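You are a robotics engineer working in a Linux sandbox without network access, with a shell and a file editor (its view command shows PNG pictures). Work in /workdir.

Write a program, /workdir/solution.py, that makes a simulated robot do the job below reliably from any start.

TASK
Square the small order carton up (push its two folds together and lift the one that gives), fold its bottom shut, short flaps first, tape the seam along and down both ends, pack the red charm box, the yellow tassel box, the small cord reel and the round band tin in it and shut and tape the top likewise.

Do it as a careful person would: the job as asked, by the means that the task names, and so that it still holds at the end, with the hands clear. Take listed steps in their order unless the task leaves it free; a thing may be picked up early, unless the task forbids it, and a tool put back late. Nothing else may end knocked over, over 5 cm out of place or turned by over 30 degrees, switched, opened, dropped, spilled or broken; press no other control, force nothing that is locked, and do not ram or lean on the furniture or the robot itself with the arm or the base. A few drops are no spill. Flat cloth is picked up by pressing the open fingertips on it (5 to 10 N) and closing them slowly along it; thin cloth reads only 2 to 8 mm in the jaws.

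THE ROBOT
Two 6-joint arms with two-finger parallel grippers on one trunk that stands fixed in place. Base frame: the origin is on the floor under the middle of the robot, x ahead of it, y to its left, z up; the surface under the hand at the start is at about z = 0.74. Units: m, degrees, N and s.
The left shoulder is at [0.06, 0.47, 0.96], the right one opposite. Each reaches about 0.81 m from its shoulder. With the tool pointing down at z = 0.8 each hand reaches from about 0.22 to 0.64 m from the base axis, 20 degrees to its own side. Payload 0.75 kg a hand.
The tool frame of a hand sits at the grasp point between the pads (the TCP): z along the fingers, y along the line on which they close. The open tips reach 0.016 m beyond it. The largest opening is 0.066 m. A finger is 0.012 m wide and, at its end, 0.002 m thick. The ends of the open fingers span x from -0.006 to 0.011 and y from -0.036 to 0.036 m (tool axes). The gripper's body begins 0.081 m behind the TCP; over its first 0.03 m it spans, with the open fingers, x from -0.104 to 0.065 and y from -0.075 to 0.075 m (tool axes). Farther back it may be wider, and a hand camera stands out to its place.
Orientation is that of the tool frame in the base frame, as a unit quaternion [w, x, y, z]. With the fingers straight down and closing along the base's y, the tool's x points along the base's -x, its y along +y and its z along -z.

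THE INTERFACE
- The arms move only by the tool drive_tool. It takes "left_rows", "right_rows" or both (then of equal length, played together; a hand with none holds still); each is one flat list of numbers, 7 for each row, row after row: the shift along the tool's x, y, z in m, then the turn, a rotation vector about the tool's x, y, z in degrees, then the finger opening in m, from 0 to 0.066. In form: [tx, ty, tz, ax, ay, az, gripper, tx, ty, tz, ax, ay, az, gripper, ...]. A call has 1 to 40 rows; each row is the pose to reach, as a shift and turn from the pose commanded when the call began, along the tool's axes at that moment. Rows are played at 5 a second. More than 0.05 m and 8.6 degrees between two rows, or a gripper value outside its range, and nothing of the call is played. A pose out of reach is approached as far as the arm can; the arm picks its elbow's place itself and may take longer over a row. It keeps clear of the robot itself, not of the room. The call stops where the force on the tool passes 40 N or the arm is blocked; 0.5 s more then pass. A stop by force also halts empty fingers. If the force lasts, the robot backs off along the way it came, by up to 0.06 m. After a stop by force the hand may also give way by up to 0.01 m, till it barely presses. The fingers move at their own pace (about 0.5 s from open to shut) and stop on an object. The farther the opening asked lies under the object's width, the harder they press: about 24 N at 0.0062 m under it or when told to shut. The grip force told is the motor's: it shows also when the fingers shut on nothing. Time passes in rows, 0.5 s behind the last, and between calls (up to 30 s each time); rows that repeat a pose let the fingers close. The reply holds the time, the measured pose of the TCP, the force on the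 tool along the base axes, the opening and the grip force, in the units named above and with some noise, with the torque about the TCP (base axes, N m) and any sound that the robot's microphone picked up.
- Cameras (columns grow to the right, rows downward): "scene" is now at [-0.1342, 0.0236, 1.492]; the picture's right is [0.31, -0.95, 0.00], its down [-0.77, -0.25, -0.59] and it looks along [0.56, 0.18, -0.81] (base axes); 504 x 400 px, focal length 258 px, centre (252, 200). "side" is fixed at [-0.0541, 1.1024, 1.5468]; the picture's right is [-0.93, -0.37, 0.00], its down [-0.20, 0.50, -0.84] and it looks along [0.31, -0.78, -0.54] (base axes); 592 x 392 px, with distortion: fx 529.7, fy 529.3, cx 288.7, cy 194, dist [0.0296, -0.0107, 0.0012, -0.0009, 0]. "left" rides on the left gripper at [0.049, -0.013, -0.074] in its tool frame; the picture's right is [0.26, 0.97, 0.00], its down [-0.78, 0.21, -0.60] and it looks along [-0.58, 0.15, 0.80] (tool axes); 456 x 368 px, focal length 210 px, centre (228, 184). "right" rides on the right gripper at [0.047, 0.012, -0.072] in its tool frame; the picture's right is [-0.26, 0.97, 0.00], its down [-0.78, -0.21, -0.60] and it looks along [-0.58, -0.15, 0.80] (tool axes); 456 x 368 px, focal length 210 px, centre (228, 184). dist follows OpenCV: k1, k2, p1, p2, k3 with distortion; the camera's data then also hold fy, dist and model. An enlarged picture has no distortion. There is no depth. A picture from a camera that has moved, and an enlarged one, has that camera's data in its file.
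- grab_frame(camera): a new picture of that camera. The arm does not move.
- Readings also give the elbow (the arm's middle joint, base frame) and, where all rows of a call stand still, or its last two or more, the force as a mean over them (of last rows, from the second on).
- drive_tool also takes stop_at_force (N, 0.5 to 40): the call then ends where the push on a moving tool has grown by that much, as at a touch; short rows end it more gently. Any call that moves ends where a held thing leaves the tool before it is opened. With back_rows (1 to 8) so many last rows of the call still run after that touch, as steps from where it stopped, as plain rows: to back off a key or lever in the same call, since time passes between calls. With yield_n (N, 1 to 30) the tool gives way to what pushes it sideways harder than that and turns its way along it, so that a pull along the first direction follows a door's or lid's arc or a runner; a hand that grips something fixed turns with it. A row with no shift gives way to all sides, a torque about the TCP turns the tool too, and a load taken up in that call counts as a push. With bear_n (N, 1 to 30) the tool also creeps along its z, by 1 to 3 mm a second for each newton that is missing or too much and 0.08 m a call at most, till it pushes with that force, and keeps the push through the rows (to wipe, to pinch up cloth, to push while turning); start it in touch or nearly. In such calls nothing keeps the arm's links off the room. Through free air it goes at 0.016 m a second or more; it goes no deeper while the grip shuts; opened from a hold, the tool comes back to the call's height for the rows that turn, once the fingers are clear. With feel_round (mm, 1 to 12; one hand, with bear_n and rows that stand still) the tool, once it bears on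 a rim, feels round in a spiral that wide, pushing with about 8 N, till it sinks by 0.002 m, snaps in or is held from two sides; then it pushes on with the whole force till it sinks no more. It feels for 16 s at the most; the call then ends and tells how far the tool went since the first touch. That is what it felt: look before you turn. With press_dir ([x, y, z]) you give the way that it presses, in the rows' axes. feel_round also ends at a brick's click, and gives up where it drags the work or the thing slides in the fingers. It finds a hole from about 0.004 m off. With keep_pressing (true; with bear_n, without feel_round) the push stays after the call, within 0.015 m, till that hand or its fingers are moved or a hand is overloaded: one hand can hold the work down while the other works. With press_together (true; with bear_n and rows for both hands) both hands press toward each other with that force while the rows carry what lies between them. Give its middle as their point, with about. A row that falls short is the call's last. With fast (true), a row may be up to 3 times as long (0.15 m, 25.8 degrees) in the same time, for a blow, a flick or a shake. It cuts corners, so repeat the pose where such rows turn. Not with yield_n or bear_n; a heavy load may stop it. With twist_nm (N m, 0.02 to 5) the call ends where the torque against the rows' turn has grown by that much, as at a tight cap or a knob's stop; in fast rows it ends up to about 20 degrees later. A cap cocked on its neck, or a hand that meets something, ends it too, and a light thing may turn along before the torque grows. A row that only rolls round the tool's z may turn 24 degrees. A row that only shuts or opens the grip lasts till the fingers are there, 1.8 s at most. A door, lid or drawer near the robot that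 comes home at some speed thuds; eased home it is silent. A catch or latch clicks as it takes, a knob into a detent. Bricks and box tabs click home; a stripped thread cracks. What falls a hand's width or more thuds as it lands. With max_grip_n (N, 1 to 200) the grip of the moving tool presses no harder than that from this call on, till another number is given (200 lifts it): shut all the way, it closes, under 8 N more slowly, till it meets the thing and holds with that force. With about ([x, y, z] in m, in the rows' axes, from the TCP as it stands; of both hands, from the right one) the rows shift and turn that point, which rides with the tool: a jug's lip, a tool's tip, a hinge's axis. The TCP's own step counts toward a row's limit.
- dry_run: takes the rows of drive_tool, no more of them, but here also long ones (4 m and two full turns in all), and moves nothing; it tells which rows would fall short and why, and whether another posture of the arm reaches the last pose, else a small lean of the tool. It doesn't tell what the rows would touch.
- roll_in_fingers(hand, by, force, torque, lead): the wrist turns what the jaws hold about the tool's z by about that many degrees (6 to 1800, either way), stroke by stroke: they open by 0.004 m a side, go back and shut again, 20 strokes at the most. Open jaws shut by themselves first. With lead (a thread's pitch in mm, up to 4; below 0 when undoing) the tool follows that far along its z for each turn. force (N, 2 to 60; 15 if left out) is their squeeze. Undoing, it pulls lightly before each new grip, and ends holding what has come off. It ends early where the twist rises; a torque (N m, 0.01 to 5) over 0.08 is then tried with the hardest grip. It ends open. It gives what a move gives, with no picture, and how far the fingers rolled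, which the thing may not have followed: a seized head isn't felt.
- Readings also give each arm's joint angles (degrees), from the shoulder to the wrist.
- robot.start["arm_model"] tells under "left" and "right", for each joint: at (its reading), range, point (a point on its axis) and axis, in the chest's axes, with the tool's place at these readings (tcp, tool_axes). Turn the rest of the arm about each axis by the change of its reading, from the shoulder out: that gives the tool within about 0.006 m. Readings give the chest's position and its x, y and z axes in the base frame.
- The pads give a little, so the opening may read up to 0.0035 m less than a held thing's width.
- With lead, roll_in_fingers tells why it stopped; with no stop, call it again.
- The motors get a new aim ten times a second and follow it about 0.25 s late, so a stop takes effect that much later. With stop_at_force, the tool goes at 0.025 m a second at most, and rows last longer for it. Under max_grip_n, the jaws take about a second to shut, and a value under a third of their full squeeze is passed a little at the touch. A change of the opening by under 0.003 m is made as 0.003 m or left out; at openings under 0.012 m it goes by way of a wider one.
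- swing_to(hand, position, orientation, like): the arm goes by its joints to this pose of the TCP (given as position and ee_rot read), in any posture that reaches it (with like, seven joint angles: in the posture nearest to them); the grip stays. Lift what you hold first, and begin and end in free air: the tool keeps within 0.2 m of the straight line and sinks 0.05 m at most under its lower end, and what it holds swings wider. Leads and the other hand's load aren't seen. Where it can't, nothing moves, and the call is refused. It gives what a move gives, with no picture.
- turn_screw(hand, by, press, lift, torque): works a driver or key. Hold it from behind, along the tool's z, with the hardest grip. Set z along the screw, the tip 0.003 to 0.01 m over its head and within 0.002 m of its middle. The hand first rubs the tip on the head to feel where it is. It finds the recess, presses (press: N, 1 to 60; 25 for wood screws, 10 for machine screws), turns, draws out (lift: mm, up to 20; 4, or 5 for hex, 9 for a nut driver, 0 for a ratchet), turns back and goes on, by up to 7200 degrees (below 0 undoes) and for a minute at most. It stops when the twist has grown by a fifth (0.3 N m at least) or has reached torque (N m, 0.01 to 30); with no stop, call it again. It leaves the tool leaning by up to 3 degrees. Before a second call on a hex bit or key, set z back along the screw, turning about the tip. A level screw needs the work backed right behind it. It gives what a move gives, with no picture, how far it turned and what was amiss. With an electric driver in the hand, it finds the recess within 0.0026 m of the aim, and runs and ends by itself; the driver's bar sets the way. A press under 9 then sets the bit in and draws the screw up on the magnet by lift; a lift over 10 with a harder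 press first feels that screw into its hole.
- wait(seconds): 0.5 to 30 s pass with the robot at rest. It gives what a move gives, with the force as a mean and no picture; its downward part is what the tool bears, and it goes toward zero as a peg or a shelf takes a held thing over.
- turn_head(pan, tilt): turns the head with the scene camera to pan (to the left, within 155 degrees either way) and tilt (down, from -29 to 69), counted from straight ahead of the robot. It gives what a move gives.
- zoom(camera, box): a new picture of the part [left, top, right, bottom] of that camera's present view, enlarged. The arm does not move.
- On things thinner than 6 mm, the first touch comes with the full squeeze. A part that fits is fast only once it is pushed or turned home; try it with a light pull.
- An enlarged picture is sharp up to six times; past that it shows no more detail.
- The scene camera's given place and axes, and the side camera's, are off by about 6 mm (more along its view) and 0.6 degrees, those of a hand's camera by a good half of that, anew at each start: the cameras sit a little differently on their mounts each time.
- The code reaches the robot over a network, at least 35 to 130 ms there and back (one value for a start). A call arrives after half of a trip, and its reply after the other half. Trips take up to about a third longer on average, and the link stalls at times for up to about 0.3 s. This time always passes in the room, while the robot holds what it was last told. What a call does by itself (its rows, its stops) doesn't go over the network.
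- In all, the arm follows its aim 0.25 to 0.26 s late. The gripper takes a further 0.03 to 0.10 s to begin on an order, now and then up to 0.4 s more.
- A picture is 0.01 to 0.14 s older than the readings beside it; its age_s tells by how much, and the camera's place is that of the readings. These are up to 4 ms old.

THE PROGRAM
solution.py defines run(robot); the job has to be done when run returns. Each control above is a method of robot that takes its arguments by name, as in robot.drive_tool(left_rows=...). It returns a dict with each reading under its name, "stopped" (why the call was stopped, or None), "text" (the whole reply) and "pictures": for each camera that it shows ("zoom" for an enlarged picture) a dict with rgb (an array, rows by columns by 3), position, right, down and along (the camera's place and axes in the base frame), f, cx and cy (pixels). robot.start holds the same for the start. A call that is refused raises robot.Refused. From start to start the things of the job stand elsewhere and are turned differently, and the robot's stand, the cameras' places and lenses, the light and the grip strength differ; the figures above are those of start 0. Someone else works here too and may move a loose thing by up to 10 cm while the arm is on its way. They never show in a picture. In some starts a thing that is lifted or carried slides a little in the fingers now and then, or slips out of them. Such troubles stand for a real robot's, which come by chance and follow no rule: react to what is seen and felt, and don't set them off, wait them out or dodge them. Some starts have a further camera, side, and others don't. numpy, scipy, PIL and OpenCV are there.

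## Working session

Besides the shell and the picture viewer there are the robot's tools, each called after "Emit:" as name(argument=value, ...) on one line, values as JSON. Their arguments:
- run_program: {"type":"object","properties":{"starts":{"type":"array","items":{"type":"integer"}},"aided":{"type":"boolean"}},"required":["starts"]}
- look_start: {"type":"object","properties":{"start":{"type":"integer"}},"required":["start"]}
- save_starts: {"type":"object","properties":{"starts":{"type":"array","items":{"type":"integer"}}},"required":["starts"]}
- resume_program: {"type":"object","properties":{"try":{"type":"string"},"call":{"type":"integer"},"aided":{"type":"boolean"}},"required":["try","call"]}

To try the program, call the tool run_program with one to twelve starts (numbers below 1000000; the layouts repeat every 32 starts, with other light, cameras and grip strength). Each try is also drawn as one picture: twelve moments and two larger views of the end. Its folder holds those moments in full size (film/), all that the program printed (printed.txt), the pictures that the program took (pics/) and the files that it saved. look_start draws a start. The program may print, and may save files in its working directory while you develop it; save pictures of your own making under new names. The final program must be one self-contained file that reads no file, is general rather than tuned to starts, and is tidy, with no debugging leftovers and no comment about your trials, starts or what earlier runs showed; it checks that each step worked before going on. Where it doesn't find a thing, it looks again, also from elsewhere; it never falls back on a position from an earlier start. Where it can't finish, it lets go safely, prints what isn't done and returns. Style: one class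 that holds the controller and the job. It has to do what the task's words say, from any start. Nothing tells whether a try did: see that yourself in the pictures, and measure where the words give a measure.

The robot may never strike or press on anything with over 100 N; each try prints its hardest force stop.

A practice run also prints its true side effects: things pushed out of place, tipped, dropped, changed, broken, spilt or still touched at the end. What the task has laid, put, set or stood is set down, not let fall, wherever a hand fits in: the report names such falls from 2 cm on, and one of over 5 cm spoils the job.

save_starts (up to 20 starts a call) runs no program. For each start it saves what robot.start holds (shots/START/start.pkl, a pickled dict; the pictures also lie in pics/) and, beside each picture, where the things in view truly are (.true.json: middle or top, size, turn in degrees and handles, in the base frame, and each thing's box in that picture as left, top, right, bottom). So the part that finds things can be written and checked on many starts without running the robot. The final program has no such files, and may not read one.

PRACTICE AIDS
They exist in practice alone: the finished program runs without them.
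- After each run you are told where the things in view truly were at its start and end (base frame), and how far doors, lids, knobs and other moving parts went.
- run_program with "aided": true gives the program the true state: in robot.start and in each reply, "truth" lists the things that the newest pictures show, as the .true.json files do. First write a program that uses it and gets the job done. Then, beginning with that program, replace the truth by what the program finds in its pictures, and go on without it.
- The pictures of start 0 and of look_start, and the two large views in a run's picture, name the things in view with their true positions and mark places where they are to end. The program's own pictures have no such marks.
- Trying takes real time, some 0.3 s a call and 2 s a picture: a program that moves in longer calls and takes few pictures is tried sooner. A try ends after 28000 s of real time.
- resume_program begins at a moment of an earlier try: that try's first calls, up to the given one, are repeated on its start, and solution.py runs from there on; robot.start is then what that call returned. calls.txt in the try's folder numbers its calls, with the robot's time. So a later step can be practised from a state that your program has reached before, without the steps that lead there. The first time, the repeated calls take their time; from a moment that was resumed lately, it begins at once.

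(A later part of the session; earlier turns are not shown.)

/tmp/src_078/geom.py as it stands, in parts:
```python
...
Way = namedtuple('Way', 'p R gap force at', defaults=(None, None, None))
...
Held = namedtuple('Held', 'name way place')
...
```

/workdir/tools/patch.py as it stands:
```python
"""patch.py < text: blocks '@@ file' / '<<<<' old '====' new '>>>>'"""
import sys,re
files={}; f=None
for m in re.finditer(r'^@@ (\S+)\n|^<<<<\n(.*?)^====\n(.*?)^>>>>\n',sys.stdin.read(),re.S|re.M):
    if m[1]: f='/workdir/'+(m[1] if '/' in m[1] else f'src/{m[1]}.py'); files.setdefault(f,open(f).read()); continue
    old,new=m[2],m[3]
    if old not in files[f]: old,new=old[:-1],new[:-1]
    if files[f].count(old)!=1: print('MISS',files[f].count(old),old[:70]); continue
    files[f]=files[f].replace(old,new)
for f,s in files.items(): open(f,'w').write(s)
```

```bash
cd /workdir && cat src/ctrl.py dev/aided.py
```

```text
    # ---------------------------------------------------------------- readings and moves

    def call(self, name, **arguments):
        try:
            reply = getattr(self.robot, name)(**arguments)
        except self.robot.Refused as refusal:
            raise Trouble(f'the robot refused {name}: {refusal}') from None
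        if 'left_position' in reply:
            self.now = reply
        return reply

    def pose(self, hand):
        w, x, y, z = self.now[hand + '_ee_rot']
        return vec(*self.now[hand + '_position']), Rotation.from_quat([x, y, z, w]).as_matrix()

    def joints(self, hand):
        return posture(hand, *self.pose(hand))

    def force(self, hand):
        return vec(*self.now[hand + '_force'])

    def width(self, hand):
        return self.now[hand + '_finger_gap']

    def tip(self, hand):
        p, R = self.pose(hand)
        return p + TIP * R[:, 2]

    def rebase(self, hand):
        """Takes the measured pose as the one aimed at, as the robot does after a stop."""
        self.sent[hand] = self.pose(hand)
        self.goal[hand] = Way(*self.pose(hand))
        self.lead[hand], self.strain[hand] = np.zeros(6), np.zeros(6)

    def anchor(self, hand):
        """Books what a free hand is off its goal as an offset, which later moves make up for."""
        (p, R), goal = self.pose(hand), self.goal[hand]
        p0, R0 = forward(hand, posture(hand, goal.p, goal.R) + self.lead[hand])
        self.offset[hand] = self.sent[hand][0] - p0 + goal.p - p, goal.R @ R.T @ self.sent[hand][1] @ R0.T

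    def command(self, hand, before, q, strain):
        """The pose to command so that the arm gets from one posture to the next against friction and load."""
        change = q - before
        self.lead[hand] = np.clip(self.lead[hand] + 4 * change, -DRAG, DRAG)
        p, R = forward(hand, q + self.lead[hand] + strain)
        return p + self.offset[hand][0], self.offset[hand][1] @ R

    def subdivided(self, rows):
        """The rows, with more put in where a step is longer than the robot takes."""
        fine = []
        for last, row in zip([self.sent, *rows], rows):
            parts = int(max(max(norm(row[h][0] - last[h][0]) / 0.048, norm(rotvec(last[h][1].T @ row[h][1])) / 8.3) for h in row)) + 1
            fine += [{h: (*between(last[h], row[h], (k + 1) / parts), row[h][2]) for h in row} for k in range(parts)]
        return fine

    def play(self, tracks, bearing=None, **options):
        """Plays equally long lists of (position, orientation, opening); returns whether it got to their end."""
        rows = [dict(zip(tracks, row)) for row in zip(*tracks.values())]
        while rows:
            rows = self.subdivided(rows)
            count = 1
            while count < min(40, len(rows)) and all(norm(rotvec(self.sent[h][1].T @ rows[count][h][1])) < 150 for h in tracks):
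                count += 1
            part, rows, lists = rows[:count], rows[count:], {}
            for h in tracks:
                p0, R0 = self.sent[h]
                lists[h + '_rows'] = [round(float(v), 5) for p, R, gap in (row[h] for row in part)
                                      for v in (*(R0.T @ (p - p0)), *rotvec(R0.T @ R), np.clip(gap, 0, OPEN))]
                if bearing is not None:
                    options.update(bear_n=norm(bearing), press_dir=list(R0.T @ unit(bearing)))
            reply = self.call('drive_tool', **lists, **options)
            followed = bearing is None and 'out of reach' not in reply['text']  # otherwise the robot aims at where it is
            for h in tracks:
                self.sent[h], self.gap[h] = part[-1][h][:2] if followed else self.pose(h), part[-1][h][2]
                if reply['stopped']:
                    self.rebase(h)
            why = (reply['stopped'] or '').split(';')[0]
            for h in tracks:
                self.check_hold(h, 'held thing' in why and f'{h} hand' in why)
            if 'held thing' in why:
                return False
            if why:
                raise Trouble(why)
        return True

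    def check_hold(self, hand, gone=False):
        """Gives a thing up for lost if it has left the hand; it is then looked for from where it was taken."""
        if self.held[hand]:
            name, _, place = self.held[hand]
            if gone or self.width(hand) < GIRTH[name] - 0.008:
                self.things[name], self.held[hand], self.gap[hand] = place, None, self.width(hand)
                raise Trouble(f'the {name} is not in the hand')

    def go(self, step=0.03, hold=0, left=None, right=None, **options):
        """Moves one hand or both in straight lines through waypoints, by about step per row."""
        ways = {h: [w] if isinstance(w, Way) else list(w) for h, w in (('left', left), ('right', right)) if w}
        tracks = {h: [] for h in ways}
        at = {h: posture(h, *self.goal[h][:2]) for h in ways}
        for k in range(max(map(len, ways.values()))):
            to = {h: w[min(k, len(w) - 1)] for h, w in ways.items()}
            count = int(max(max(norm(to[h].p - self.goal[h].p) / step, norm(rotvec(self.goal[h].R.T @ to[h].R)) / 6.5) for h in ways) - 1e-3) + 1
            for h, way in to.items():
                strain = np.zeros(6)
                if way.force is not None:
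                    q = posture(h, way.p, way.R)
                    strain = np.degrees(torques(h, q, way.force, way.at) / STIFFNESS)
                    strain *= MOST_STRAIN / max(MOST_STRAIN, norm(forward(h, q + strain)[0] - way.p))
                gap = (tracks[h][-1][2] if tracks[h] else self.gap[h]) if way.gap is None else way.gap
                for s in np.arange(1, count + 1) / count:
                    q = posture(h, *between(self.goal[h], way, s))
                    q = np.clip(at[h] + wrap(q - at[h]), LOWEST - vec(2, 5, 4, 3, 12, 2), HIGHEST + 1)
                    tracks[h].append((*self.command(h, at[h], q, self.strain[h] + s * (strain - self.strain[h])), gap))
                    at[h] = q
                self.goal[h], self.strain[h] = way, strain
        return self.play({h: t + t[-1:] * hold for h, t in tracks.items()}, **options)

    def settle(self, *hands, tolerance=0.002):
        """Brings free hands exactly to their goals."""
        for _ in range(2):
            off = [h for h in hands if norm(self.pose(h)[0] - self.goal[h].p) > tolerance]
            for h in off:
                self.anchor(h)
            if off:
                self.go(**{h: self.goal[h] for h in off})

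    def grip(self, hand, gap, **options):
        goal = self.goal[hand]
        return self.go(hold=2, **{hand: goal._replace(gap=gap)}, **options)

    def press(self, hand, force, rows=7, **options):
        """Creeps down till the hand bears on something with this force."""
        self.go(hold=rows, bearing=-force * Z, **{hand: self.goal[hand]}, **options)
        self.rebase(hand)

    def travel(self, hand, way):
        """Moves a free hand to a waypoint by its joints, round whatever is in the way."""
        end = posture(hand, way.p, way.R)
        if slack(end) < -3:
            raise Trouble(f'the {hand} hand cannot reach its place')
        if way.gap is not None:
            self.gap[hand] = way.gap
        if self.now[hand + '_joint angles'][5] < 0:
            self.unflip(hand)
        chain = self.route(hand, posture(hand, *self.goal[hand][:2]), end)
        if chain is None:
            raise Trouble(f'the {hand} hand has no free way')
        track = []
        for a, b in zip(chain, chain[1:]):
            p, R = forward(hand, np.linspace(a, b, 21))
            speed = max(np.linalg.norm(np.diff(p, axis=0), axis=1).max() / 0.038, np.abs(b - a).max() / 200,
                        np.linalg.norm(rotvec(R[:-1].transpose(0, 2, 1) @ R[1:]), axis=1).max() / 7)
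            qs = np.linspace(a, b, int(20 * speed) + 2)
            track += [(*self.command(hand, q0, q1, 0), self.gap[hand]) for q0, q1 in zip(qs, qs[1:])]
        self.goal[hand], self.strain[hand] = Way(way.p, way.R), np.zeros(6)
        self.play({hand: track + track[-1:]})
        self.anchor(hand)

    def unflip(self, hand):
        """Brings a wrist that has bent through straight back to its usual side."""
        p, R = self.pose(hand)
        p = vec(*p[:2], max(p[2], 1.0))
        self.go(**{hand: Way(p, R)})
        like = np.insert(posture(hand, p, DOWN) * np.where([1, 0, 0, 1, 0, 1], -SIDE[hand], 1), 2, 0)
        self.call('swing_to', hand=hand, position=list(p), orientation=[0, 0, 1, 0], like=list(like))
        self.rebase(hand)

    def balls(self, hand):
        return np.vstack([hand_shape(self.gap[hand]), *(LOAD[self.held[hand].name] if self.held[hand] else [])])

    def clearance(self, hand, qs, boxes):
        """How far each of these postures keeps from the boxes and from the other arm."""
        centres, radii = arm_shape(hand, qs, self.balls(hand))
        others, sizes = arm_shape(OTHER[hand], self.joints(OTHER[hand]), self.balls(OTHER[hand]))
        apart = (np.linalg.norm(centres[:, :, None] - others[0], axis=-1) - sizes).min(-1)
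        for box in boxes:
            apart = np.minimum(apart, box_distance(centres, box))
        return (apart - radii).min(-1)

    def route(self, hand, start, end, margin=0.035):
        """The shortest chain of postures found from start to end that keeps clear of everything."""
        boxes = self.obstacles()
        ends = [(forward(hand, q), min(margin, self.clearance(hand, q, boxes)[0]) - 0.003) for q in (start, end)]

        def free(chain):
            qs = np.vstack([np.linspace(a, b, int(np.abs(b - a).max() / 3) + 2) for a, b in zip(chain, chain[1:])])
            gone = np.cumsum(np.abs(np.diff(qs, axis=0, prepend=qs[:1])) @ vec(8, 8, 6, 2, 3, 2) / 1000)
            need = np.minimum(margin, np.minimum(ends[0][1] + 0.1 * gone, ends[1][1] + 0.1 * (gone[-1] - gone)))
            reach = np.linalg.norm((links(hand, qs)[1] - shoulder(hand))[:, :2], axis=1)
            return reach.min() >= min(0.14, reach[0], reach[-1]) - 0.01 and (self.clearance(hand, qs, boxes) >= need).all()

        def length(chain):
            return sum(np.max(np.abs(b - a) * vec(1.5, 1.5, 1.5, 1, 1, 1)) for a, b in zip(chain, chain[1:]))

        def near(p, R, size):
            away = unit(shoulder(hand) - p) * rng.random() + Z * rng.random() - R[:, 2] * rng.random() + 0.4 * rng.normal(size=3)
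            return posture(hand, p + size * rng.random() * unit(away), R)

        if free([start, end]):
            return [start, end]
        rng, best = np.random.default_rng(0), None
        for attempt in range(1500):
            if best and attempt > 250:
                break
            size = 0.15 + 0.25 * rng.random()
            vias = [near(*pose, size) for pose, _ in ends]
            middle = (vias[0] + vias[1]) / 2 + rng.normal(size=6) * vec(20, 15, 15, 15, 15, 15) + vec(15 * SIDE[hand], -15, 0, 0, 0, 0)
            vias = [vias[:1], vias[1:], vias, [middle], [vias[0], middle, vias[1]]][attempt % 5]
            chain = [start, *vias, end]
            if min(map(slack, vias)) >= 0 and (not best or length(chain) < length(best)) and free(chain):
                best = chain
        return best
import time, pickle, json, os, traceback
LAY = pickle.load(open('/workdir/dev/layouts.pkl', 'rb')); BACK = pickle.load(open('/workdir/dev/back.pkl', 'rb'))
def _f(v, k=1000): return ','.join('%.0f' % (x * k) for x in np.ravel(v))

def small(v):
    if isinstance(v, tuple): return small(v[0]), v[1]
    return {k: x for k, x in v.items() if k in ('position', 'right', 'down', 'along', 'f', 'cx', 'cy', 'clear')}

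MAXTR = 3
class Dev(Job):
    def __init__(self, robot):
        self.calls = 0; self.T = {}; self.seen = {}; self.out = open('log.txt', 'w', buffering=1); self.sounds = []
        super().__init__(robot); self.take(robot.start)
    def say(self, *a): print(*a, file=self.out)
    def take(self, r):
        self.seen = {t['name'].replace('small order carton ', ''): t for t in r.get('truth') or []}; self.T.update(self.seen)
    def call(self, name, **kw):
        r = super().call(name, **kw); self.calls += 1
        if r.get('pictures'): self.take(r)
        for l in r['text'].split('\n'):
            if 'heard' in l: self.sounds.append(l.split('heard:')[-1].strip()[:30])
            elif name == 'drive_tool' and not r.get('stopped') and not l.startswith(('t:', 'left_', 'right_', 'chest', 'head', 'left joints', 'right joints', 'stops so far')): self.say('   TEXT', self.calls, l[:130])
        if r.get('stopped'):
            self.say('   STOP', self.calls, str(r['stopped'])[8:100].replace('the force on the tool passed its limit', 'limit').split('(the r')[0].split(';')[0], *[h[0] + _f(self.pose(h)[0] - self.goal[h].p) + ' F' + _f(self.force(h), 1) for h in HANDS if h in str(r['stopped'])[:40]])
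            if 'limit' in str(r['stopped']):
                self.hard = getattr(self, 'hard', 0) + 1
        return r
    def peek(self, P=None, half=.3):
        p = self.scene; d = (self.centre if P is None else vec(*P)) - p['position']; z = d @ p['along']
        u, v = p['cx'] + p['f'] * (d @ p['right']) / z, p['cy'] + p['f'] * (d @ p['down']) / z
        h = min(half * p['f'] / z, 252); k = 400 / 504; u = np.clip(u, h, 504 - h); v = np.clip(v, h * k, 400 - h * k)
        return self.call('zoom', camera='scene', box=[int(round(x)) for x in (u - h, v - h * k, u + h, v + h * k)])['pictures']['zoom']
    def true_carton(self):
        T = self.T
        if self.stance == 'lying' and self.skew < 8:
            a, b = vec(*T['left wall']['centre']), vec(*T['back wall']['centre'])
            return vec(*((.17 * a + .24 * b) / .41)[:2], TABLE), azimuth(a - b)
        if 'small order carton' not in self.seen: self.say('   no front wall'); return self.centre, self.yaw
        f = T['small order carton']; yaw = self.yaw + wrap(f['yaw'] - self.yaw, 180)
        if self.stance == 'lying': return vec(*f['centre'][:2], TABLE), yaw
        return vec(*f['centre'][:2], RIM[self.stance]) + heading(yaw - 90) * .085 * (1 if self.stance == 'bottom' else -1), yaw
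    def state(self):
        s = ''
        if 'left wall' in self.seen: s += 'wall%.0f' % self.seen['left wall']['now']
        if self.stance in RIM:
            for n, t in self.seen.items():
                if n.endswith(self.stance + ' flap'):
                    d = vec(*t['pivot']) - self.centre; a, b = d @ heading(self.yaw), d @ heading(self.yaw - 90)
                    s += ' ' + ({'left': 'L', 'right': 'R'}.get(n.split()[0]) or ('F' if b > 0 else 'N')) + '%.0f' % t['now']
        if 'left wall' in self.seen and 'right wall' in self.seen and self.skew > 8:
            dz = self.seen['left wall']['centre'][2] - self.seen['right wall']['centre'][2]
            if abs(dz) > .004: s += ' pitch%.0f' % (dz * 1000)
        f = self.seen.get('small order carton')
        if f and self.skew > 8:
            c, yaw = self.true_carton(); d = c - self.centre
            s += ' d(%s) yaw%.0f z%.0f t%s' % (_f([d @ heading(self.yaw), d @ heading(self.yaw - 90)]), yaw, f['centre'][2] * 1000, f.get('tilt'))
        return s
    def note(self, tag, *a):
        if tag == 'trouble': self.say('!TROUBLE', a[0][:90]); self.tr = getattr(self, 'tr', 0) + 1
        if tag == 'trouble' and self.tr > MAXTR: self.note('end'); raise RuntimeError('dev stop')
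        if tag == 'trouble': return
        if tag == 'lean': return self.say('   lean', *a)
        if tag == 'fit': self.last = a; return
        if tag in ('tips', 'roller', 'taped'): return self.say('  ', tag, *[str(np.round(x, 2 if np.ndim(x) == 0 else 0).tolist()).replace(' ', '').replace('.0,', ',').replace('.0]', ']') for x in a])
        self.peek(self.things[a[0]][0] if a and isinstance(a[0], str) and a[0] in self.things else None)
        s = f'[{self.calls}|{self.now["t"]:.0f}] {tag} ' + ' '.join(x.split()[-2] if isinstance(x, str) else str(np.round(x, 3).tolist()).replace(' ', '') for x in a) + ':'
        for h in HANDS:
            if norm(self.goal[h].p - vec(0.33, 0.4 * SIDE[h], 1.12)) > .01: s += f' {h[0].upper()} e({_f(self.pose(h)[0] - self.goal[h].p)}) F({_f(self.force(h), 1)}) g{self.width(h) * 1000:.0f}'
        if a and isinstance(a[0], str) and a[0] in self.seen:
            t = self.seen[a[0]]; h = 'left' if 'box' in a[0] else 'right'; s += f' item-tcp({_f((vec(*t["centre"]) - self.pose(h)[0]) @ self.pose(h)[1])}) t{t.get("tilt")}'
        elif a and isinstance(a[0], str) and a[0] == GUN: s += ' gunyaw%.0f/%s tool%.0f' % (self.things[GUN][1], self.T.get('red tape gun', {}).get('yaw'), wrap(azimuth(self.goal['right'].R[:, 1]) + 90, 180))
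        elif tag == 'roll':
            t = self.seen.get('red tape gun'); p, R = self.pose('right'); G = R @ GUN_TOOL.T; r = p - G @ self.gun_tcp - self.centre; A = np.array([heading(self.yaw), heading(self.yaw - 90), Z])
            s = f'[{self.calls}] roll {_f(a[0])} read({_f(A @ r)}) F({_f(A @ self.force("right"), 1)}) g{self.width("right") * 1000:.1f}' + (f' gun({_f((vec(*t["centre"]) - (p - G @ (GUN_TCP + ROLLER))) @ G)}) t{t["tilt"]}/{np.degrees(np.arccos(G[2, 2])):.0f}' if t else '') + ' | ' + self.state()
        else: s += ' | ' + self.state()
        if tag in ('clamped', '.') and self.stance != 'top' and self.gap['right'] < .01:
            u = unit(self.tip('left') - self.tip('right')); y = self.pose('left')[1][:, 1]; A = np.array([u, y, np.cross(y, u)])
            for h in HANDS:
                if h + ' wall' in self.seen: s += ' %s<%s>' % (h[0], _f(A @ (self.tip(h) - self.seen[h + ' wall']['centre'])))
        self.say(s, *dict.fromkeys(self.sounds)); self.sounds = []
    def route(self, hand, start, end, *a):
        chain = super().route(hand, start, end, *a)
        if chain and len(chain) > 2 and self.held[hand]: self.say('   route', *[_f(q, 1) for q in chain])
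        return chain
    fine = False
    def both(self, ways, **kw):
        if not self.fine or len(ways) < 2: return super().both(ways, **kw)
        for w in ways: super().both([w], **kw); self.note('.')
    def sight_carton(self, *a):
        old = self.centre, self.yaw; ok = super().sight_carton(*a); new = self.centre, self.yaw
        s = ''
        if self.seen:
            try:
                c, yaw = self.true_carton(); d = new[0] - c
                if self.stance == 'lying' and self.skew > 8: d -= heading(yaw) * -.0865 * cos(self.seen['left wall']['now'])
                s = 'E(%s,%.0f)' % (_f([d @ heading(yaw), d @ heading(yaw - 90)]), wrap(new[1] - yaw))
                self.centre, self.yaw = old; s += ' ' + self.state(); self.centre, self.yaw = new
            except KeyError: pass
        self.say(f'[{self.calls}]   carton', ('' if ok else 'BAD') + '%.0f%%' % (100 * self.last[0]), s, '|', np.round(self.last[1]).astype(int).tolist()); return ok
    def fit_thing(self, name, view, guesses):
        ok = super().fit_thing(name, view, guesses); t = self.seen.get('red ' + name if name == GUN else name)
        self.say(f'[{self.calls}]   thing', name.split()[-2][:3], ('' if ok else 'BAD') + '%.0f%%' % (100 * self.last[1]), 'E(%s,%.0f)' % (_f((self.things[name][0] - t['centre'])[:2]), wrap(self.things[name][1] - t['yaw'], 180) * (SIZE[name][0] > .06)) if t and ok else ''); return ok
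    def calibrate_head(self):
        super().calibrate_head()
        try: c, yaw = self.true_carton(); self.say('   head', _f(self.centre - c), '%.1f' % wrap(self.yaw - yaw))
        except KeyError: pass
    def survey(self):
        super().survey(); self.say('   edge %.2f wall %.2f' % (self.edge, self.wall))
    def find_roller(self):
        try: super().find_roller()
        finally: self.roller_truth()
    def roller_truth(self):
        t = self.seen.get('red tape gun'); p, R = self.pose('right'); G = R @ GUN_TOOL.T
        if t: self.say('   gun centre off', _f((vec(*t['centre']) - (p - G @ (GUN_TCP + ROLLER))) @ G))
    def inside(self):
        self.peek(half=.2); s = ''
        for n in (YELLOW, RED, TIN, REEL):
            if n not in self.things and n in self.seen:
                t = self.seen[n]; d = vec(*t['centre']) - self.centre
                s += ' %s(%s) y%.0f t%s' % (n.split()[-2], _f([d @ heading(self.yaw), d @ heading(self.yaw - 90), d[2]]), wrap(t['yaw'] - self.yaw, 180), t.get('tilt'))
        self.say('   inside', s, self.state())
    def run(self):
        first, last = 0, LAST
        if self.robot.start['t'] > 0:
            first = RESUME[1]; self.__dict__.update(pickle.load(open(f'/workdir/runs/{RESUME[0]}/st{first}.pkl', 'rb'))); self.goal = {h: Way(*w) for h, w in self.goal.items()}; self.hard = self.tr = 0; self.sounds = []
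        for i, (what, step) in list(enumerate(self.plan()))[first:last]:
            d = {k: v for k, v in self.__dict__.items() if k not in ('robot', 'now', 'out')}; d['goal'] = {h: tuple(w) for h, w in self.goal.items()}
            d.update({k: small(d[k]) for k in ('scene', 'backdrop') if k in d}); pickle.dump(d, open(f'st{i}.pkl', 'wb')); self.say(f'## {i} {what} @{self.calls}'); self.tr = 0
            try: self.attempt(step)
            except Exception as e:
                self.say('FAILED', repr(e), [f'{f.name}:{f.lineno}' for f in traceback.extract_tb(e.__traceback__)][1:]); return
            if what.startswith('pack'): self.inside()

def run(robot):
    Dev(robot).run()
```

```bash
cd /workdir && cat src/see.py; cat tools/lg.py tools/sum.py tools/lat.py tools/pics.py mka.sh
```

```text
    # ---------------------------------------------------------------- looking

    def picture(self, camera, box=None):
        """A new picture with its colours sorted, and with what the robot itself hides."""
        reply = self.call('zoom', camera=camera, box=box) if box else self.call('grab_frame', camera=camera)
        raw = reply['pictures']['zoom' if box else camera]
        view = {key: np.asarray(raw[key]) for key in ('rgb', 'position', 'right', 'down', 'along', 'f', 'cx', 'cy')}
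        view = {**remounted(view, self.mount[camera]), **colours(view['rgb'])}
        hidden = silhouette(view, [PLATFORM] if camera == 'scene' else self.fingers(camera))
        for hand in set(HANDS) - {camera}:
            centres, radii = arm_shape(hand, self.joints(hand), hand_shape(self.gap[hand]))
            hidden |= discs(view, centres[0], radii + 0.012)
        return {**view, 'clear': hidden == 0}

    def fingers(self, hand):
        (p, R), half = self.pose(hand), self.width(hand) / 2
        wedge = np.vstack([cuboid((-0.007, half - 0.001, TIP), (0.007, half + 0.003, TIP)), cuboid((-0.028, half - 0.001, -0.05), (0.028, half + 0.035, -0.05))])
        return [p + wedge * (1, side, 1) @ R.T for side in (-1, 1)]

    def face(self, pan=0, tilt=50):
        self.call('turn_head', pan=pan, tilt=tilt)
        self.scene = self.picture('scene')

    def look(self, point, reach):
        """An enlarged picture of the scene that reaches so far to both sides of a point."""
        size = vec(*self.scene['clear'].shape[::-1])
        half = size * min(0.5, reach * self.scene['f'] / ((point - self.scene['position']) @ self.scene['along']) / size[0])
        middle = np.clip(project(self.scene, point), half, size - half)
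        return self.picture('scene', [round(float(c)) for c in (*(middle - half), *(middle + half))])

    def foreground(self, view):
        """The pixels of a view that don't lie before the brown and orange things in the background."""
        first, mask = self.backdrop
        scale = view['f'] / first['f']
        shift = vec((scale, 0, view['cx'] - scale * first['cx']), (0, scale, view['cy'] - scale * first['cy']))
        return cv2.warpAffine(mask, shift, view['clear'].shape[::-1]) == 0

    def survey(self):
        self.park(*HANDS)
        self.face()
        view = self.look(vec(0.46, -0.03, TABLE), 0.65)
        patches = blobs(view['kraft'], 11)
        if not patches:
            raise Trouble('the carton is not to be seen')
        self.centre, self.yaw = footprint(view, patches[0], TABLE)[:2]
        self.calibrate_head()
        view = self.look(vec(0.46, -0.03, TABLE), 0.65)
        own = cv2.dilate(silhouette(view, placed(carton('lying', FLAT), *self.centre[:2], self.yaw)), np.ones((5, 5)))
        self.backdrop = view, cv2.dilate(np.uint8(~view['grey'] & (own == 0)), np.ones((3, 3)))
        white = unproject(view, np.vstack([patch for patch in blobs(view['white']) if len(patch) > 2500] or [(0, 0)]), TABLE)
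        white = white[np.abs(white[:, 1] - self.centre[1]) < 0.3]
        if len(white):
            foot = white[white[:, 0] < white[:, 0].min() + 0.12]
            self.leaflet = easel(foot[:, 0].min(), foot[:, 1].min() - 0.02, foot[:, 1].max() + 0.02)
        for patch in blobs(view['blue']):
            floor = unproject(view, patch, TABLE)
            if floor[:, 0].min() < 0.24:
                self.edge = floor[np.abs(floor[:, 1]) < 0.4, 0].max(initial=self.edge)
        for name in SIZE:
            self.find(name)
        self.wall = self.things[GUN][0][1] - 0.24
        for hand in HANDS:
            self.calibrate_hand(hand)

    def calibrate_head(self):
        """Finds the flat carton, and the error of the scene camera's mount from how the carton seems to shift as the head turns."""
        corners, sightings = cuboid((-0.2, -0.13, 0.75), (0.2, 0.13, 0.75))[::2], []
        for pan, tilt in ((35, 55), (-35, 55), (0, 69), (0, 32), (0, 50)):
            self.face(pan, tilt)
            view = self.look(self.centre, 0.3)
            slots = [np.mean([np.min(sample(view, 'light', self.at(along, across, 0.012) + np.outer(np.linspace(-0.02, 0.02, 40), heading(self.yaw))))
                              for across in (-0.11, -0.09, -0.07, 0.07, 0.09, 0.11)]) for along in (0.035, -0.035)]
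            self.yaw = wrap(self.yaw - 90 + 180 * (slots[1] < slots[0] and not sightings)) + 90
            (*pose, scale), doubt = match(view, view['kraft'] - 1.0 * (view['clear'] & ~view['kraft']),
                                          lambda x, y, yaw, scale: placed(carton('lying', FLAT) * (scale, scale, 1), x, y, yaw),
                                          (*self.centre[:2], self.yaw, 1), (0.01, 0.01, 3, 0.02))
            if doubt < 0.1:
                self.centre, self.yaw = vec(*pose[:2], TABLE), pose[2]
                sightings.append((view, project(view, placed([corners * (scale, scale, 1)], *pose)[0])))
        if len(sightings) < 3:
            raise Trouble('the flat carton is not to be made out')
        usual = vec(0.005, 0.005, 0.008, 0.6, 0.6, 0.6)

        def misfit(x):
            off = [unproject(remounted(view, x[3:] * usual), pixels, 0.75) - placed([corners], *x[:3])[0] for view, pixels in sightings]
            return np.append(np.ravel(off) / 0.001, x[3:])

        x = least_squares(misfit, [*self.centre[:2], self.yaw, *np.zeros(6)]).x
        self.centre, self.yaw, self.mount['scene'] = vec(*x[:2], TABLE), x[2], self.mount['scene'] + x[3:] * usual

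    def calibrate_hand(self, hand):
        """Corrects the place of a hand's camera by where it sees the fingertips, with the carton behind them."""
        spot = self.at(0.08 * SIDE[hand] * np.sign(sin(self.yaw)), 0)
        outward = azimuth(spot - shoulder(hand))
        self.travel(hand, tip_at(spot + 0.08 * Z - 0.07 * heading(outward), aim(outward, 15, 180), OPEN))
        view, (p, R), offsets = self.picture(hand), self.pose(hand), []
        pixels = np.vstack(blobs(~view['kraft'] & (view['light'] < np.median(view['light'][view['kraft']]) - 0.5)) or [(0, 0)])
        for side in (-1, 1):
            corner = p + R @ (0.006, side * self.width(hand) / 2, TIP)
            expected, beyond = project(view, np.array([corner, corner + R @ (0.001, -0.001 * side, 0.001)]))
            near = pixels[np.linalg.norm(pixels - expected, axis=1) < 35]
            if len(near):
                offsets.append((expected - near[np.argmax(near @ (beyond - expected))]) * ((corner - view['position']) @ view['along']) / view['f'])
        self.note('tips', np.array(offsets) * 1000)
        if len(offsets) == 2 and norm(offsets[0] - offsets[1]) < 0.008:
            self.mount[hand][:2] += np.mean(offsets, 0)
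        self.park(hand)

    def sight_carton(self, guesses=None):
        """Fits the carton to a new picture, from each guess (yaw, skew); returns whether it looks as expected."""
        view, (near, far, short) = self.look(self.centre, 0.33), self.flaps
        evidence = (view['kraft'] & self.foreground(view)) - 1.0 * ((view['grey'] | view['blue']) & view['clear'])
        flex = 3.0 if self.stance in RIM else 0.3
        fits = [match(view, evidence, lambda x, y, yaw, *angles: placed(carton(self.stance, *angles, short), x, y, yaw),
                      (*self.centre[:2], yaw, skew, near, far), (0.02, 0.02, 5, 0.3 if skew < 8 or self.stance == 'top' else 2 if short else 7, flex, flex), 40)
                for yaw, skew in guesses or [(self.yaw, 90 if short else self.skew)]]
        (x, y, yaw, *angles), doubt = min(fits, key=lambda fit: fit[1])
        self.note('fit', doubt, angles)
        if doubt < 0.1:
            self.centre, self.yaw, self.skew = vec(x, y, self.centre[2]), yaw, angles[0]
        return doubt < 0.1

    def find_carton(self):
        """Finds the carton, if need be with the hands out of the way."""
        if not self.sight_carton():
            self.park(*self.free_hands())
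            skews = (90,) if self.stance in RIM else (FLAT, 22, 85)
            if not self.sight_carton([(self.yaw + turned, skew) for turned in (0, -30, 30) for skew in skews]):
                raise Trouble('the carton does not stand as it should')

    def fit_thing(self, name, view, guesses):
        """Fits a thing to a view from each guess (x, y, yaw); takes the best fit if it is good."""
        own = binary_fill_holes(np.any([view[tint] for tint in TINT[name]], 0))
        evidence = own - 1.0 * (view['clear'] & ~own & ~view['kraft'])
        fits = [match(view, evidence, lambda x, y, yaw, up: placed([solid + up * Z for solid in SHAPE[name]], x, y, yaw),
                      (*guess, 0), (0.02, 0.02, 15, 0.002), 8) for guess in guesses]
        (x, y, yaw, _), doubt = min(fits, key=lambda fit: fit[1], default=(np.zeros(4), 1))
        self.note('fit', name, doubt)
        if doubt < 0.2:
            self.things[name] = vec(x, y, TABLE + SIZE[name][2] / 2), wrap(yaw)
        return doubt < 0.2

    def sight(self, name, hand=None):
        """Looks at a thing where it was last seen, with a hand's camera or from close up with the head's."""
        middle, yaw = self.things[name]
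        return self.fit_thing(name, self.picture(hand) if hand else self.look(middle, 0.08 + SIZE[name][0] / 2), [(*middle[:2], yaw)])

    def search(self, name):
        """Looks for a thing all over the table."""
        view, guesses = self.look(vec(0.46, -0.03, TABLE), 0.65), []
        for patch in blobs(binary_fill_holes(view[TINT[name][0]])):
            middle, yaw, length, _ = footprint(view, patch, TABLE + SIZE[name][2] * 0.8)
            if 0.03 < length < 0.2 and (0.255 if name == TIN else 0.2) < middle[0] < 0.8:
                guesses += [(*(middle - turn(Z, yaw) @ ROLL)[:2], yaw) for yaw in range(0, 360, 45)] if name == GUN else [(*middle[:2], yaw)]
        return self.fit_thing(name, view, guesses) and self.sight(name)

    def find(self, name):
        """Finds a thing on the table, if need be with the hands out of the way and the head turned elsewhere."""
        if name in self.things and self.sight(name) or self.search(name):
            return
        self.park(*self.free_hands())
        found = False
        for pan in (0, -30, 30):
            if not found:
                self.face(pan)
                found = self.search(name)
        self.face()
        if not found:
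            raise Trouble(f'the {name} is not to be found')

    def find_roller(self):
        """Measures where the roller of the held gun truly is."""
        p, R = self.pose('right')
        G = R @ GUN_TOOL.T
        roller = p - G @ GUN_TCP
        view = self.look(roller + 0.07 * Z, 0.17)
        own = binary_fill_holes(~view['grey'] & ~view['blue'])
        box = silhouette(view, placed(carton(self.stance, 90, *self.flaps), *self.centre[:2], self.yaw))
        evidence = (own & self.foreground(view) & (cv2.dilate(box, np.ones((9, 9))) == 0)) - 1.0 * (view['clear'] & ~own & ~view['white'])

        def shape(*x):
            turned = G @ Rotation.from_rotvec(x[3:], degrees=True).as_matrix()
            return [(solid - ROLLER - GUN_LEVEL * Z) @ turned.T + roller + G @ x[:3] for solid in SHAPE[GUN]]

        x, doubt = match(view, evidence, shape, np.zeros(6), (0.005, 0.009, 0.009, 2.5, 2.5, 2.5), 40)
        ray = unit(roller - view['position']) @ G
        shift = x[:3] - ray * (ray @ x[:3])  # one picture tells too little of the distance
        self.note('roller', shift * 1000, x[3:], doubt)
        if doubt > 0.2 or norm(shift) > 0.04:
            raise Trouble('the tape gun does not lie in the hand as it should')
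        self.gun_tcp = GUN_TCP - shift

"""lg.py [run] [from-step]: compact log"""
import sys,glob,re
N=sys.argv[1] if len(sys.argv)>1 and sys.argv[1]!='-' else sorted(glob.glob('/workdir/runs/*'))[-1].split('/')[-1].split('_')[0]
lo,hi=(int(sys.argv[2]) if len(sys.argv)>2 else 0),(int(sys.argv[3]) if len(sys.argv)>3 else 99)
for d in sorted(glob.glob(f'/workdir/runs/{N}*')):
    step=0; print(d.split('/')[-1])
    for l in open(d+'/log.txt').read().split('\n'):
        if l.startswith('##'): step=int(l.split()[1]); l='#'+l.split()[1]+l.split()[-1]
        if not lo<=step<=hi: continue
        l=re.sub(r' z(876|792|742) t(90|0)','',l); l=re.sub(r'\|\d+\]',']',l); l=re.sub(r' +',' ',l).replace('-0,','0,').replace('-0)','0)').replace(', ',',')
        if ' roll ' in l: l=re.sub(r' t\d+/\d+ \| .*yaw\d+','',l).replace(' g21.8','')
        if re.match(r'\[\d+\] (thing|carton) ',l) and 'BAD' not in l:
            e=re.search(r'E\(([^)]*)\)',l)
            if not e or max(abs(int(x)) for x in e[1].split(','))<=(5 if 'carton' in l else 12):
                if 'thing' in l: continue
                l=re.sub(r'E\([^)]*\) ','',l); l=re.sub(r' \| \[(\d+).*',r' s\1',l)
        print(l[:190])
"""sum.py [run]: short digest of a run's logs"""
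import sys,glob,re
N=sys.argv[1] if len(sys.argv)>1 else sorted(glob.glob('/workdir/runs/*'))[-1].split('/')[-1].split('_')[0]
for d in sorted(glob.glob(f'/workdir/runs/{N}_*')):
    try: L=open(d+'/log.txt').read().split('\n')
    except OSError: print(d,'no log'); continue
    out=[]; step=''; ins=''; st=''
    for i,l in enumerate(L):
        l=re.sub(r' z(876|792|742) t(90|0)','',l).replace('-0,','0,').replace('-0)','0)')
        if l.startswith('##'):
            if st and step.split('@')[0] in('2','3','4','6','9','14','16'): out.append(step.split('@')[0]+':'+st)
            step=l.split()[1]+l.split()[-1]; st=''; continue
        m=re.match(r'\[(\d+)\]   carton (.*)',l)
        if m:
            e=re.search(r'E\(([^)]*)\)',l)
            if 'BAD' in l or e and max(abs(int(x)) for x in e[1].split(','))>7: out.append(f'<{step} {m[1]} {m[2]}>')
            st=','.join(x.replace('wall','w') for x in sorted(set(re.findall(r'wall\d+|[LRNF]-?\d\d+',l)))) or st
        elif 'thing' in l and 'BAD' in l: out.append('<'+step+' '+re.sub(' +',' ',l)+'>')
        elif 'STOP' in l and 'held thing' not in l or 'TEXT' in l or 'FAILED' in l or l.startswith('!') and 'stopped in' not in l: out.append('\n  '+step+' '+re.sub(r'out of reach, approached as far as the arm can: row \d+ ','OOR',l.strip())[:130])
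        elif 'inside' in l: ins=re.sub(r' y-?\d+| t[0-4]\b','',l.split('wall')[0].strip())
        elif 'edge' in l: out.append(l.strip()[:9])
        elif 'aside' in l: out.append('a'+l.split()[2][0])
    seen=set(); out=[o for o in out if not (re.sub(r'\d+','',o)[:60] in seen and 'TEXT' in o or seen.add(re.sub(r'\d+','',o)[:60]))]
    print(d.split('/')[-1],' '.join(out),'END',step,ins)
import glob,re,sys
for d in sorted(sum([glob.glob(f'/workdir/runs/{a}*') for a in sys.argv[1:]],[])):
    try: L=open(d+'/log.txt').read().split('\n')
    except: continue
    out=''
    for l in L:
        m=re.match(r'\s+roller \[(-?\d+),(-?\d+),(-?\d+)\]',l)
        if m: est=int(m[3]); out=f'{d[14:]:12} est{est:3d}:'
        m=re.search(r'roll (\S+) read\((-?\d+),(-?\d+),(-?\d+)\).* gun\((-?\d+),(-?\d+),(-?\d+)\) t(\d+)/(\d+).*d\((-?\d+),(-?\d+)\)',l)
        if m and out and m[1].split(',')[1] in ('-60','-8','0','8','-65'):
            out+=f' {m[3]}/{m[7]}/{int(m[8])-int(m[9])}/{m[11]}'
        if 'taped' in l and out:
            v=eval(l.split('taped')[1]); out+=' '+''.join('#' if x>10 else '.' for x in v)
            if len(v)==2 or min(v)<=10: print(out); out=''
"""pics.py run scale cols call [call..]: montage of the pictures taken at these calls"""
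import sys,glob,os,subprocess
run=glob.glob(f'runs/{sys.argv[1]}*')[0]; calls=[l.split() for l in open(run+'/calls.txt')]
z=[int(c[0]) for c in calls if c[3] in('zoom','grab_frame')]
F=sorted(f for f in glob.glob(run+'/pics/*.png') if not f.split('/')[-1].startswith('000'))
zf=[f for f in F if 'zoom' in f]; zz=[int(c[0]) for c in calls if c[3]=='zoom'][-len(zf):]
subprocess.run(['python3','tools/mont.py','view/a.png',sys.argv[3],sys.argv[2]]+[zf[min(range(len(zz)),key=lambda i:abs(zz[i]-int(c)))] for c in sys.argv[4:]],check=True); print('ok')
#!/bin/bash
# mka.sh LAST [run step]: aided build
cd /workdir; python3 - "$@" <<'P'
import sys,os
a=sys.argv[1:]
see=open('src/see.py').read()
s=open('src/geom.py').read()+open('src/eye.py').read()+open('src/job.py').read().replace('#CTRL','\n'+open('src/ctrl.py').read()).replace('#SEE',see)
s+=f'\n\nLAST={a[0]}; RESUME={(a[1],int(a[2])) if len(a)>1 else None}\n'+open('dev/aided.py').read()
open('solution.py','w').write(s)
P
python3 -m py_compile solution.py
```

```bash
cd /workdir && python3 tools/patch.py <<'P'
@@ dev/aided.py
<<<<
self.goal = {h: Way(*w) for h, w in self.goal.items()}; self.hard
====
self.goal = {h: Way(*w) for h, w in self.goal.items()}; g = self.gun_rest; self.gun_rest = g and Held(g[0], Way(*g[1]), g[2]); self.hard
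>>>>
<<<<
d['goal'] = {h: tuple(w) for h, w in self.goal.items()}
====
d['goal'] = {h: tuple(w) for h, w in self.goal.items()}; g = self.gun_rest; d['gun_rest'] = g and (g[0], tuple(g[1]), g[2])
>>>>
P
python3 tools/lat.py 080; python3 tools/lg.py 080_start18 7 7 | head -70
```

```text
080_start10  est  0: 2/-1/0/1 5/-1/0/1 7/-0/-1/1 14/1/-4/-0 13/6/3/-0 ########...##
080_start10  est -1: 15/-1/0/-0 16/-1/-1/0 20/-1/-1/0 41/3/-7/7 24/10/3/2 #########..##
080_start11  est -6: 4/-4/1/0 1/-4/2/-1 9/-2/-1/0 15/-2/-1/-3 13/2/6/-3 ############# ##
080_start18  est-11: 2/-3/2/2 -1/-1/2/2 7/2/-1/2 13/7/-5/-1 11/10/3/-2 #######......
080_start18  est-12: 13/-4/2/0 10/-1/2/0 17/1/-1/0 33/6/-4/-0 23/10/4/-1 #########....
080_start18  est-18: -5/-6/2/-0 -8/-4/2/1 1/-2/0/1 15/5/-4/1 3/10/3/-0 #########....
080_start18  est-17: 22/-6/3/0 15/-5/3/0 24/-2/1/0 43/3/-3/0 27/8/5/-1 #########....
080_start18
#7@244
[249] tent : L e(0,6,2) F(3,-5,10) g47 R e(2,-1,2) F(1,1,-1) g0 | wall89 L97 N90 F90 R93 d(0,1) yaw140 z877 t90
[264] at tape: L e(1,6,2) F(2,-3,11) g47 R e(0,0,0) F(-2,1,0) g44 gunyaw10/4.0 tool16
[267] gripped tape: L e(1,6,2) F(2,-3,9) g45 R e(1,2,0) F(-7,1,5) g23 gunyaw10/6.0 tool16
[269] carton 2% wall88 L97 N90 F90 R93 d(0,3) yaw140 s91
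 route -4,6,110,16,43,151 -6,-29,112,-2,43,73 26,10,68,12,64,-27
 roller [-3,-2,-11] [4,3,-0] 0.07
 gun centre off -9,-1,-1
 lean -35
[278] roll -134,-60 read(-121,2,-57) F(-4,-2,-4) g23.7 gun(-19,0,-3) rip
[280] roll -121,-12 read(-121,4,-15) F(-9,0,-6) g23.7 gun(-19,0,-3) z877 t90 rip
[282] roll -106,36 read(-106,5,34) F(-1,3,-3) gun(-7,-2,0) rip
[286] roll -106,8 read(-106,-1,10) F(0,1,-4) gun(-8,-2,-1)
[288] roll -25,8 read(-29,7,2) F(-1,2,3) gun(-7,-2,2) rip,rip,rip
[293] roll 126,8 read(99,13,14) F(-2,0,6) gun(-2,1,7) rip,rip
[295] roll 150,-30 read(148,1,-22) F(1,1,-3) gun(4,-2,4) snap
[300] roll 134,-30 read(116,8,-27) F(2,-2,-5) g23.4 gun(7,-7,5)
[302] roll 116,-65 read(113,11,-51) F(12,1,2) g25.2 gun(7,-10,10)
[304] roll 155,25 read(153,8,19) F(1,1,-5) g23.4 gun(7,-6,3)
[307] roll 130,100 read(124,8,95) F(0,1,-5) g23.4 gun(3,-5,3)
 route 82,21,42,-37,89,15 83,18,44,-38,90,14 44,-14,72,-21,55,78 -4,5,110,16,44,151 -4,6,110,16,43,151
[316] carton 2% N90 R94 F90 L97 d(-1,-1) yaw140 s92
 taped [47,46,45,44,44,42,25,2,4,3,4,3,3]
!TROUBLE the tape does not cover the seam and the near end
[318] carton 2% N90 R94 F90 L97 d(-1,0) yaw140 s92
[324] tent : L e(-4,3,2) F(-1,1,12) g45 | wall89 L97 N90 F90 R94 d(0,-1) yaw140
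[333] at tape: L e(-4,3,1) F(0,-1,10) g45 R e(-2,-1,0) F(-2,0,1) g44 gunyaw17/11.0 tool20
[336] gripped tape: L e(-4,3,1) F(0,-1,10) g45 R e(-2,1,0) F(-6,0,4) g23 gunyaw17/12.0 tool20
[338] carton 2% wall89 L97 N90 F90 R93 d(-1,0) yaw140 s92
 route -4,5,111,16,43,147 -16,-20,100,17,56,55 27,11,65,12,65,-26
 roller [0,-6,-12] [4,3,-1] 0.07
 gun centre off -3,-2,-3
 lean -35
[348] roll -134,-60 read(-119,13,-55) F(-4,-2,-4) g23.7 gun(-13,-1,-4) rip
[350] roll -119,-12 read(-117,14,-13) F(-8,0,-6) g24.2 gun(-13,1,-3) rip
[352] roll -106,36 read(-110,18,35) F(0,4,-2) gun(0,-2,-1) rip
[356] roll -106,8 read(-101,10,6) F(0,0,-4) gun(-2,-3,-1)
[358] roll -25,8 read(-23,17,6) F(-1,3,4) gun(-1,-3,1) rip,rip,rip
[363] roll 126,8 read(97,33,13) F(-1,-1,6) g22.4 gun(4,2,6) rip,rip,rip,rip
[365] roll 150,-30 read(160,24,-12) F(0,0,-3) gun(11,-4,2)
[370] roll 134,-30 read(120,22,-10) F(3,-2,-7) g23.7 gun(14,-9,5) snap
[372] roll 120,-65 read(114,23,-38) F(10,1,2) g25.5 gun(13,-12,10)
[374] roll 155,25 read(157,20,38) F(0,0,-5) g23.9 gun(14,-9,3)
[377] roll 130,100 read(127,21,114) F(1,1,-4) g22.6 gun(9,-5,3)
 route 81,24,37,-37,91,12 82,21,39,-37,92,12 44,-13,69,-21,56,77 -4,5,110,16,44,151 -4,6,110,16,43,151
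[386] carton 2% N90 R93 F90 L97 d(0,0) yaw140 s91
 taped [47,45,46,45,44,41,39,35,27,3,3,3,4]
!TROUBLE the tape does not cover the seam and the near end
[388] carton 2% N90 R93 F90 L97 d(-1,0) yaw140 s92
[393] tent : L e(-3,4,1) F(-1,4,14) g44 | wall89 L97 N90 F90 R93 d(0,-1) yaw140
[405] at tape: L e(-3,4,1) F(0,1,12) g45 R e(-1,4,1) F(-2,0,2) g44 gunyaw18/11.0 tool21
[408] gripped tape: L e(-3,4,1) F(0,0,11) g45 R e(1,4,2) F(-4,0,2) g23 gunyaw18/11.0 tool21
[410] carton 2% wall89 L97 N90 F90 R93 d(-1,-1) yaw140 s91
 route -3,6,110,16,43,147 -16,-21,102,17,56,55 26,8,70,13,64,-28
 roller [-2,-5,-18] [5,3,-2] 0.07
 gun centre off -6,-2,-4
 lean -35
[419] roll -134,-60 read(-120,-5,-52) F(-2,-2,-5) g23.7 gun(-16,0,-6) rip
[421] roll -120,-12 read(-119,-3,-8) F(-9,1,-6) g24.2 gun(-15,0,-6) rip
[423] roll -106,36 read(-116,-3,42) F(-2,4,-2) gun(-4,-2,-3)
[426] roll -106,8 read(-99,-8,11) F(0,1,-3) gun(-4,-3,-4)
[428] roll -25,8 read(-22,1,6) F(-2,3,3) gun(-3,-2,-2) rip,rip
[433] roll 126,8 read(95,15,15) F(-3,-3,6) g22.1 gun(2,2,5) rip,rip,rip
[435] roll 150,-30 read(156,9,-8) F(1,1,-2) gun(8,-3,1) snap
[440] roll 134,-30 read(119,0,-12) F(3,-1,-5) g23.4 gun(11,-7,3)
[442] roll 119,-65 read(112,3,-38) F(11,0,3) g25.7 gun(11,-11,10)
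[444] roll 155,25 read(154,1,34) F(2,0,-5) g23.4 gun(12,-7,0)
[447] roll 130,100 read(125,1,111) F(1,0,-5) g22.4 gun(7,-3,0)
 route 83,16,49,-38,87,17 84,14,50,-38,89,16 45,-16,75,-21,55,79 -4,5,110,16,44,151 -4,6,110,16,43,151
```

```bash
cd /workdir && for r in 080_start11 080_start10 079_start0 079_start3 079_start13 079_start11; do echo $r; python3 tools/lg.py $r 7 17 | grep -E "roller|roll (126|134|1[012][0-9],-65|150)|taped \[[0-9]+,[0-9]+,|STOP" | sed 's/roll //; s/read//; s/\[[0-9]*\] //' | tr '\n' '|' | sed 's/| roller/\n /g; s/|$/\n/' | cut -c1-400; done
```

```text
080_start11
 roller [0,-3,-6] [0,2,1] 0.07|126,8 (111,15,4) F(-2,-3,5) g22.0 gun(-4,6,-2) rip,rip,rip|150,-30 (168,9,-35) F(1,1,-3) g22.0 gun(-1,3,-4) rip|134,-30 (122,11,-10) F(2,-3,-5) g23.8 gun(2,-1,-3) rip|122,-65 (116,13,-40) F(6,-1,-1) g25.5 gun(2,-4,2) rip,rip,snap| taped [46,45,44,41,39,35,28,22,14,14,46,45,41]
080_start10
 roller [2,-2,-0] [1,1,1] 0.09|126,8 (94,14,1) F(-2,-2,6) g22.9 gun(-5,5,1) rip,rip,rip,rip|150,-30 (160,4,-21) F(-2,-2,-4) g21.7 gun(-1,-1,1)|134,-30 (121,10,-11) F(2,-3,-5) g23.5 gun(2,-5,1) snap,rip|121,-65 (113,13,-39) F(7,0,0) g25.2 gun(1,-9,6) snap| taped [46,44,43,42,38,34,28,20,3,3,2,44,41]
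  [-2,2,-1] [1,1,1] 0.11|126,8 (65,41,3) F(-5,-6,8) g23.5 gun(-6,5,3) rip|150,-30 (173,35,37) F(-1,-1,-3) g22.0 gun(0,-3,3) rip|134,-30 (121,22,-9) F(2,-3,-5) g23.8 gun(1,-6,4) snap,rip|121,-65 (113,24,-38) F(8,0,-1) g25.5 gun(1,-10,10) snap,rip,snap| taped [45,44,43,41,38,33,26,21,13,3,2,45,39]
  [2,-2,1] [1,1,-0] 0.09|126,8 (101,6,1) F(-3,-3,8) g22.9 gun(-4,4,1) rip,rip,rip|150,-30 (181,-2,-42) F(0,0,-3) g22.0 gun(1,-1,0) rip| STOP 403 in row 2 (right hand): the arm was blocked r-2,5,-60 F0,2,-3| STOP 404 in row 4 (right hand): the arm was blocked r5,-8,-107 F0,0,-3
079_start0
079_start3
079_start13
 roller [-6,1,-15] [4,2,1] 0.05|126,8 (125,-3,-1) F(-1,-3,-4) g21.9 gun(-9,-14,-3) rip,rip,rip,rip|150,-30 (149,9,-20) F(0,1,-4) g21.7 gun(-5,-12,-2)|134,-30 (116,1,-19) F(0,-3,-5) g22.0 gun(-5,-13,-2)|116,-65 (104,4,-53) F(7,1,-1) g23.2 gun(-3,-19,0) rip| taped [47,46,46,45,44,42,39,33,28,20,46,46,45]| STOP 406 in row 7 (right hand): the held thing left the tool r0,1,1 F0,0,-2| STOP 469 in row 5 
  [23,-35,-14] [1,2,-2] 0.09
  [9,-14,-5] [3,-1,3] 0.07|126,8 (123,0,-10) F(-1,-1,-4) g21.7 gun(-4,-16,-3) t91/91 | wall89 F90 L90 N90 rip,rip,rip,rip|150,-30 (146,4,-27) F(0,0,-3) g21.7 gun(-7,-12,-3) t91/91 | wall89 F90 L90 R96 N90|134,-30 (114,3,-17) F(0,-4,-4) g21.9 gun(-7,-13,-3) t91/91 | wall89 F90 N90 L90 R96|114,-65 (103,1,-50) F(6,0,-2) g22.8 gun(-5,-18,-3) rip,rip,snap,rip| taped [46,46,45,44,43,41,37,32,25,17,51,50
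079_start11
 roller [4,-4,-2] [0,1,1] 0.09|126,8 (114,8,7) F(-2,-3,4) g22.0 gun(1,5,5) rip,rip,rip,rip|150,-30 (166,4,-35) F(0,1,-3) g22.0 gun(4,4,3)|134,-30 (121,2,-10) F(2,-2,-4) g24.1 gun(6,-3,5) rip|121,-65 (113,4,-38) F(8,1,-1) g25.5 gun(5,-7,12) snap| taped [46,45,43,41,39,35,29,22,15,14,46,45,40]
  [2,-3,-4] [1,1,1] 0.1|126,8 (100,11,11) F(-2,-2,5) g22.0 gun(5,5,5) rip,rip,rip|150,-30 (158,7,-10) F(-2,-1,-4) g22.0 gun(8,3,2)|134,-30 (121,3,-13) F(3,-3,-6) g25.2 gun(10,-6,7) snap,rip|121,-65 (117,4,-41) F(8,3,-1) g25.5 gun(8,-7,13) snap| taped [46,45,43,42,39,35,28,22,15,13,46,45,30]
  [2,-4,-5] [0,2,2] 0.09|126,8 (96,12,7) F(-2,-1,4) g22.0 gun(1,6,5) rip,rip,rip|150,-30 (157,7,-9) F(0,1,-2) g22.0 gun(5,4,2)|134,-30 (117,3,-14) F(2,-3,-5) g25.5 gun(7,-6,8) snap,rip|117,-65 (113,5,-43) F(10,2,-1) g25.9 gun(4,-7,14) snap| taped [45,44,44,42,39,35,29,22,15,14,46,46,25]
  [3,-3,-1] [1,1,1] 0.09|126,8 (95,13,10) F(-1,-3,4) g22.0 gun(5,5,9) snap,rip rip,rip,rip|150,-30 (157,10,-9) F(0,1,-3) g22.0 gun(7,3,6) rip|134,-30 (116,1,-13) F(4,-1,-4) g25.5 gun(8,-8,14) snap|116,-65 (108,2,-44) F(11,1,2) g28.0 gun(7,-13,18)| taped [46,45,44,42,39,35,29,22,15,13,46,46,33]
```

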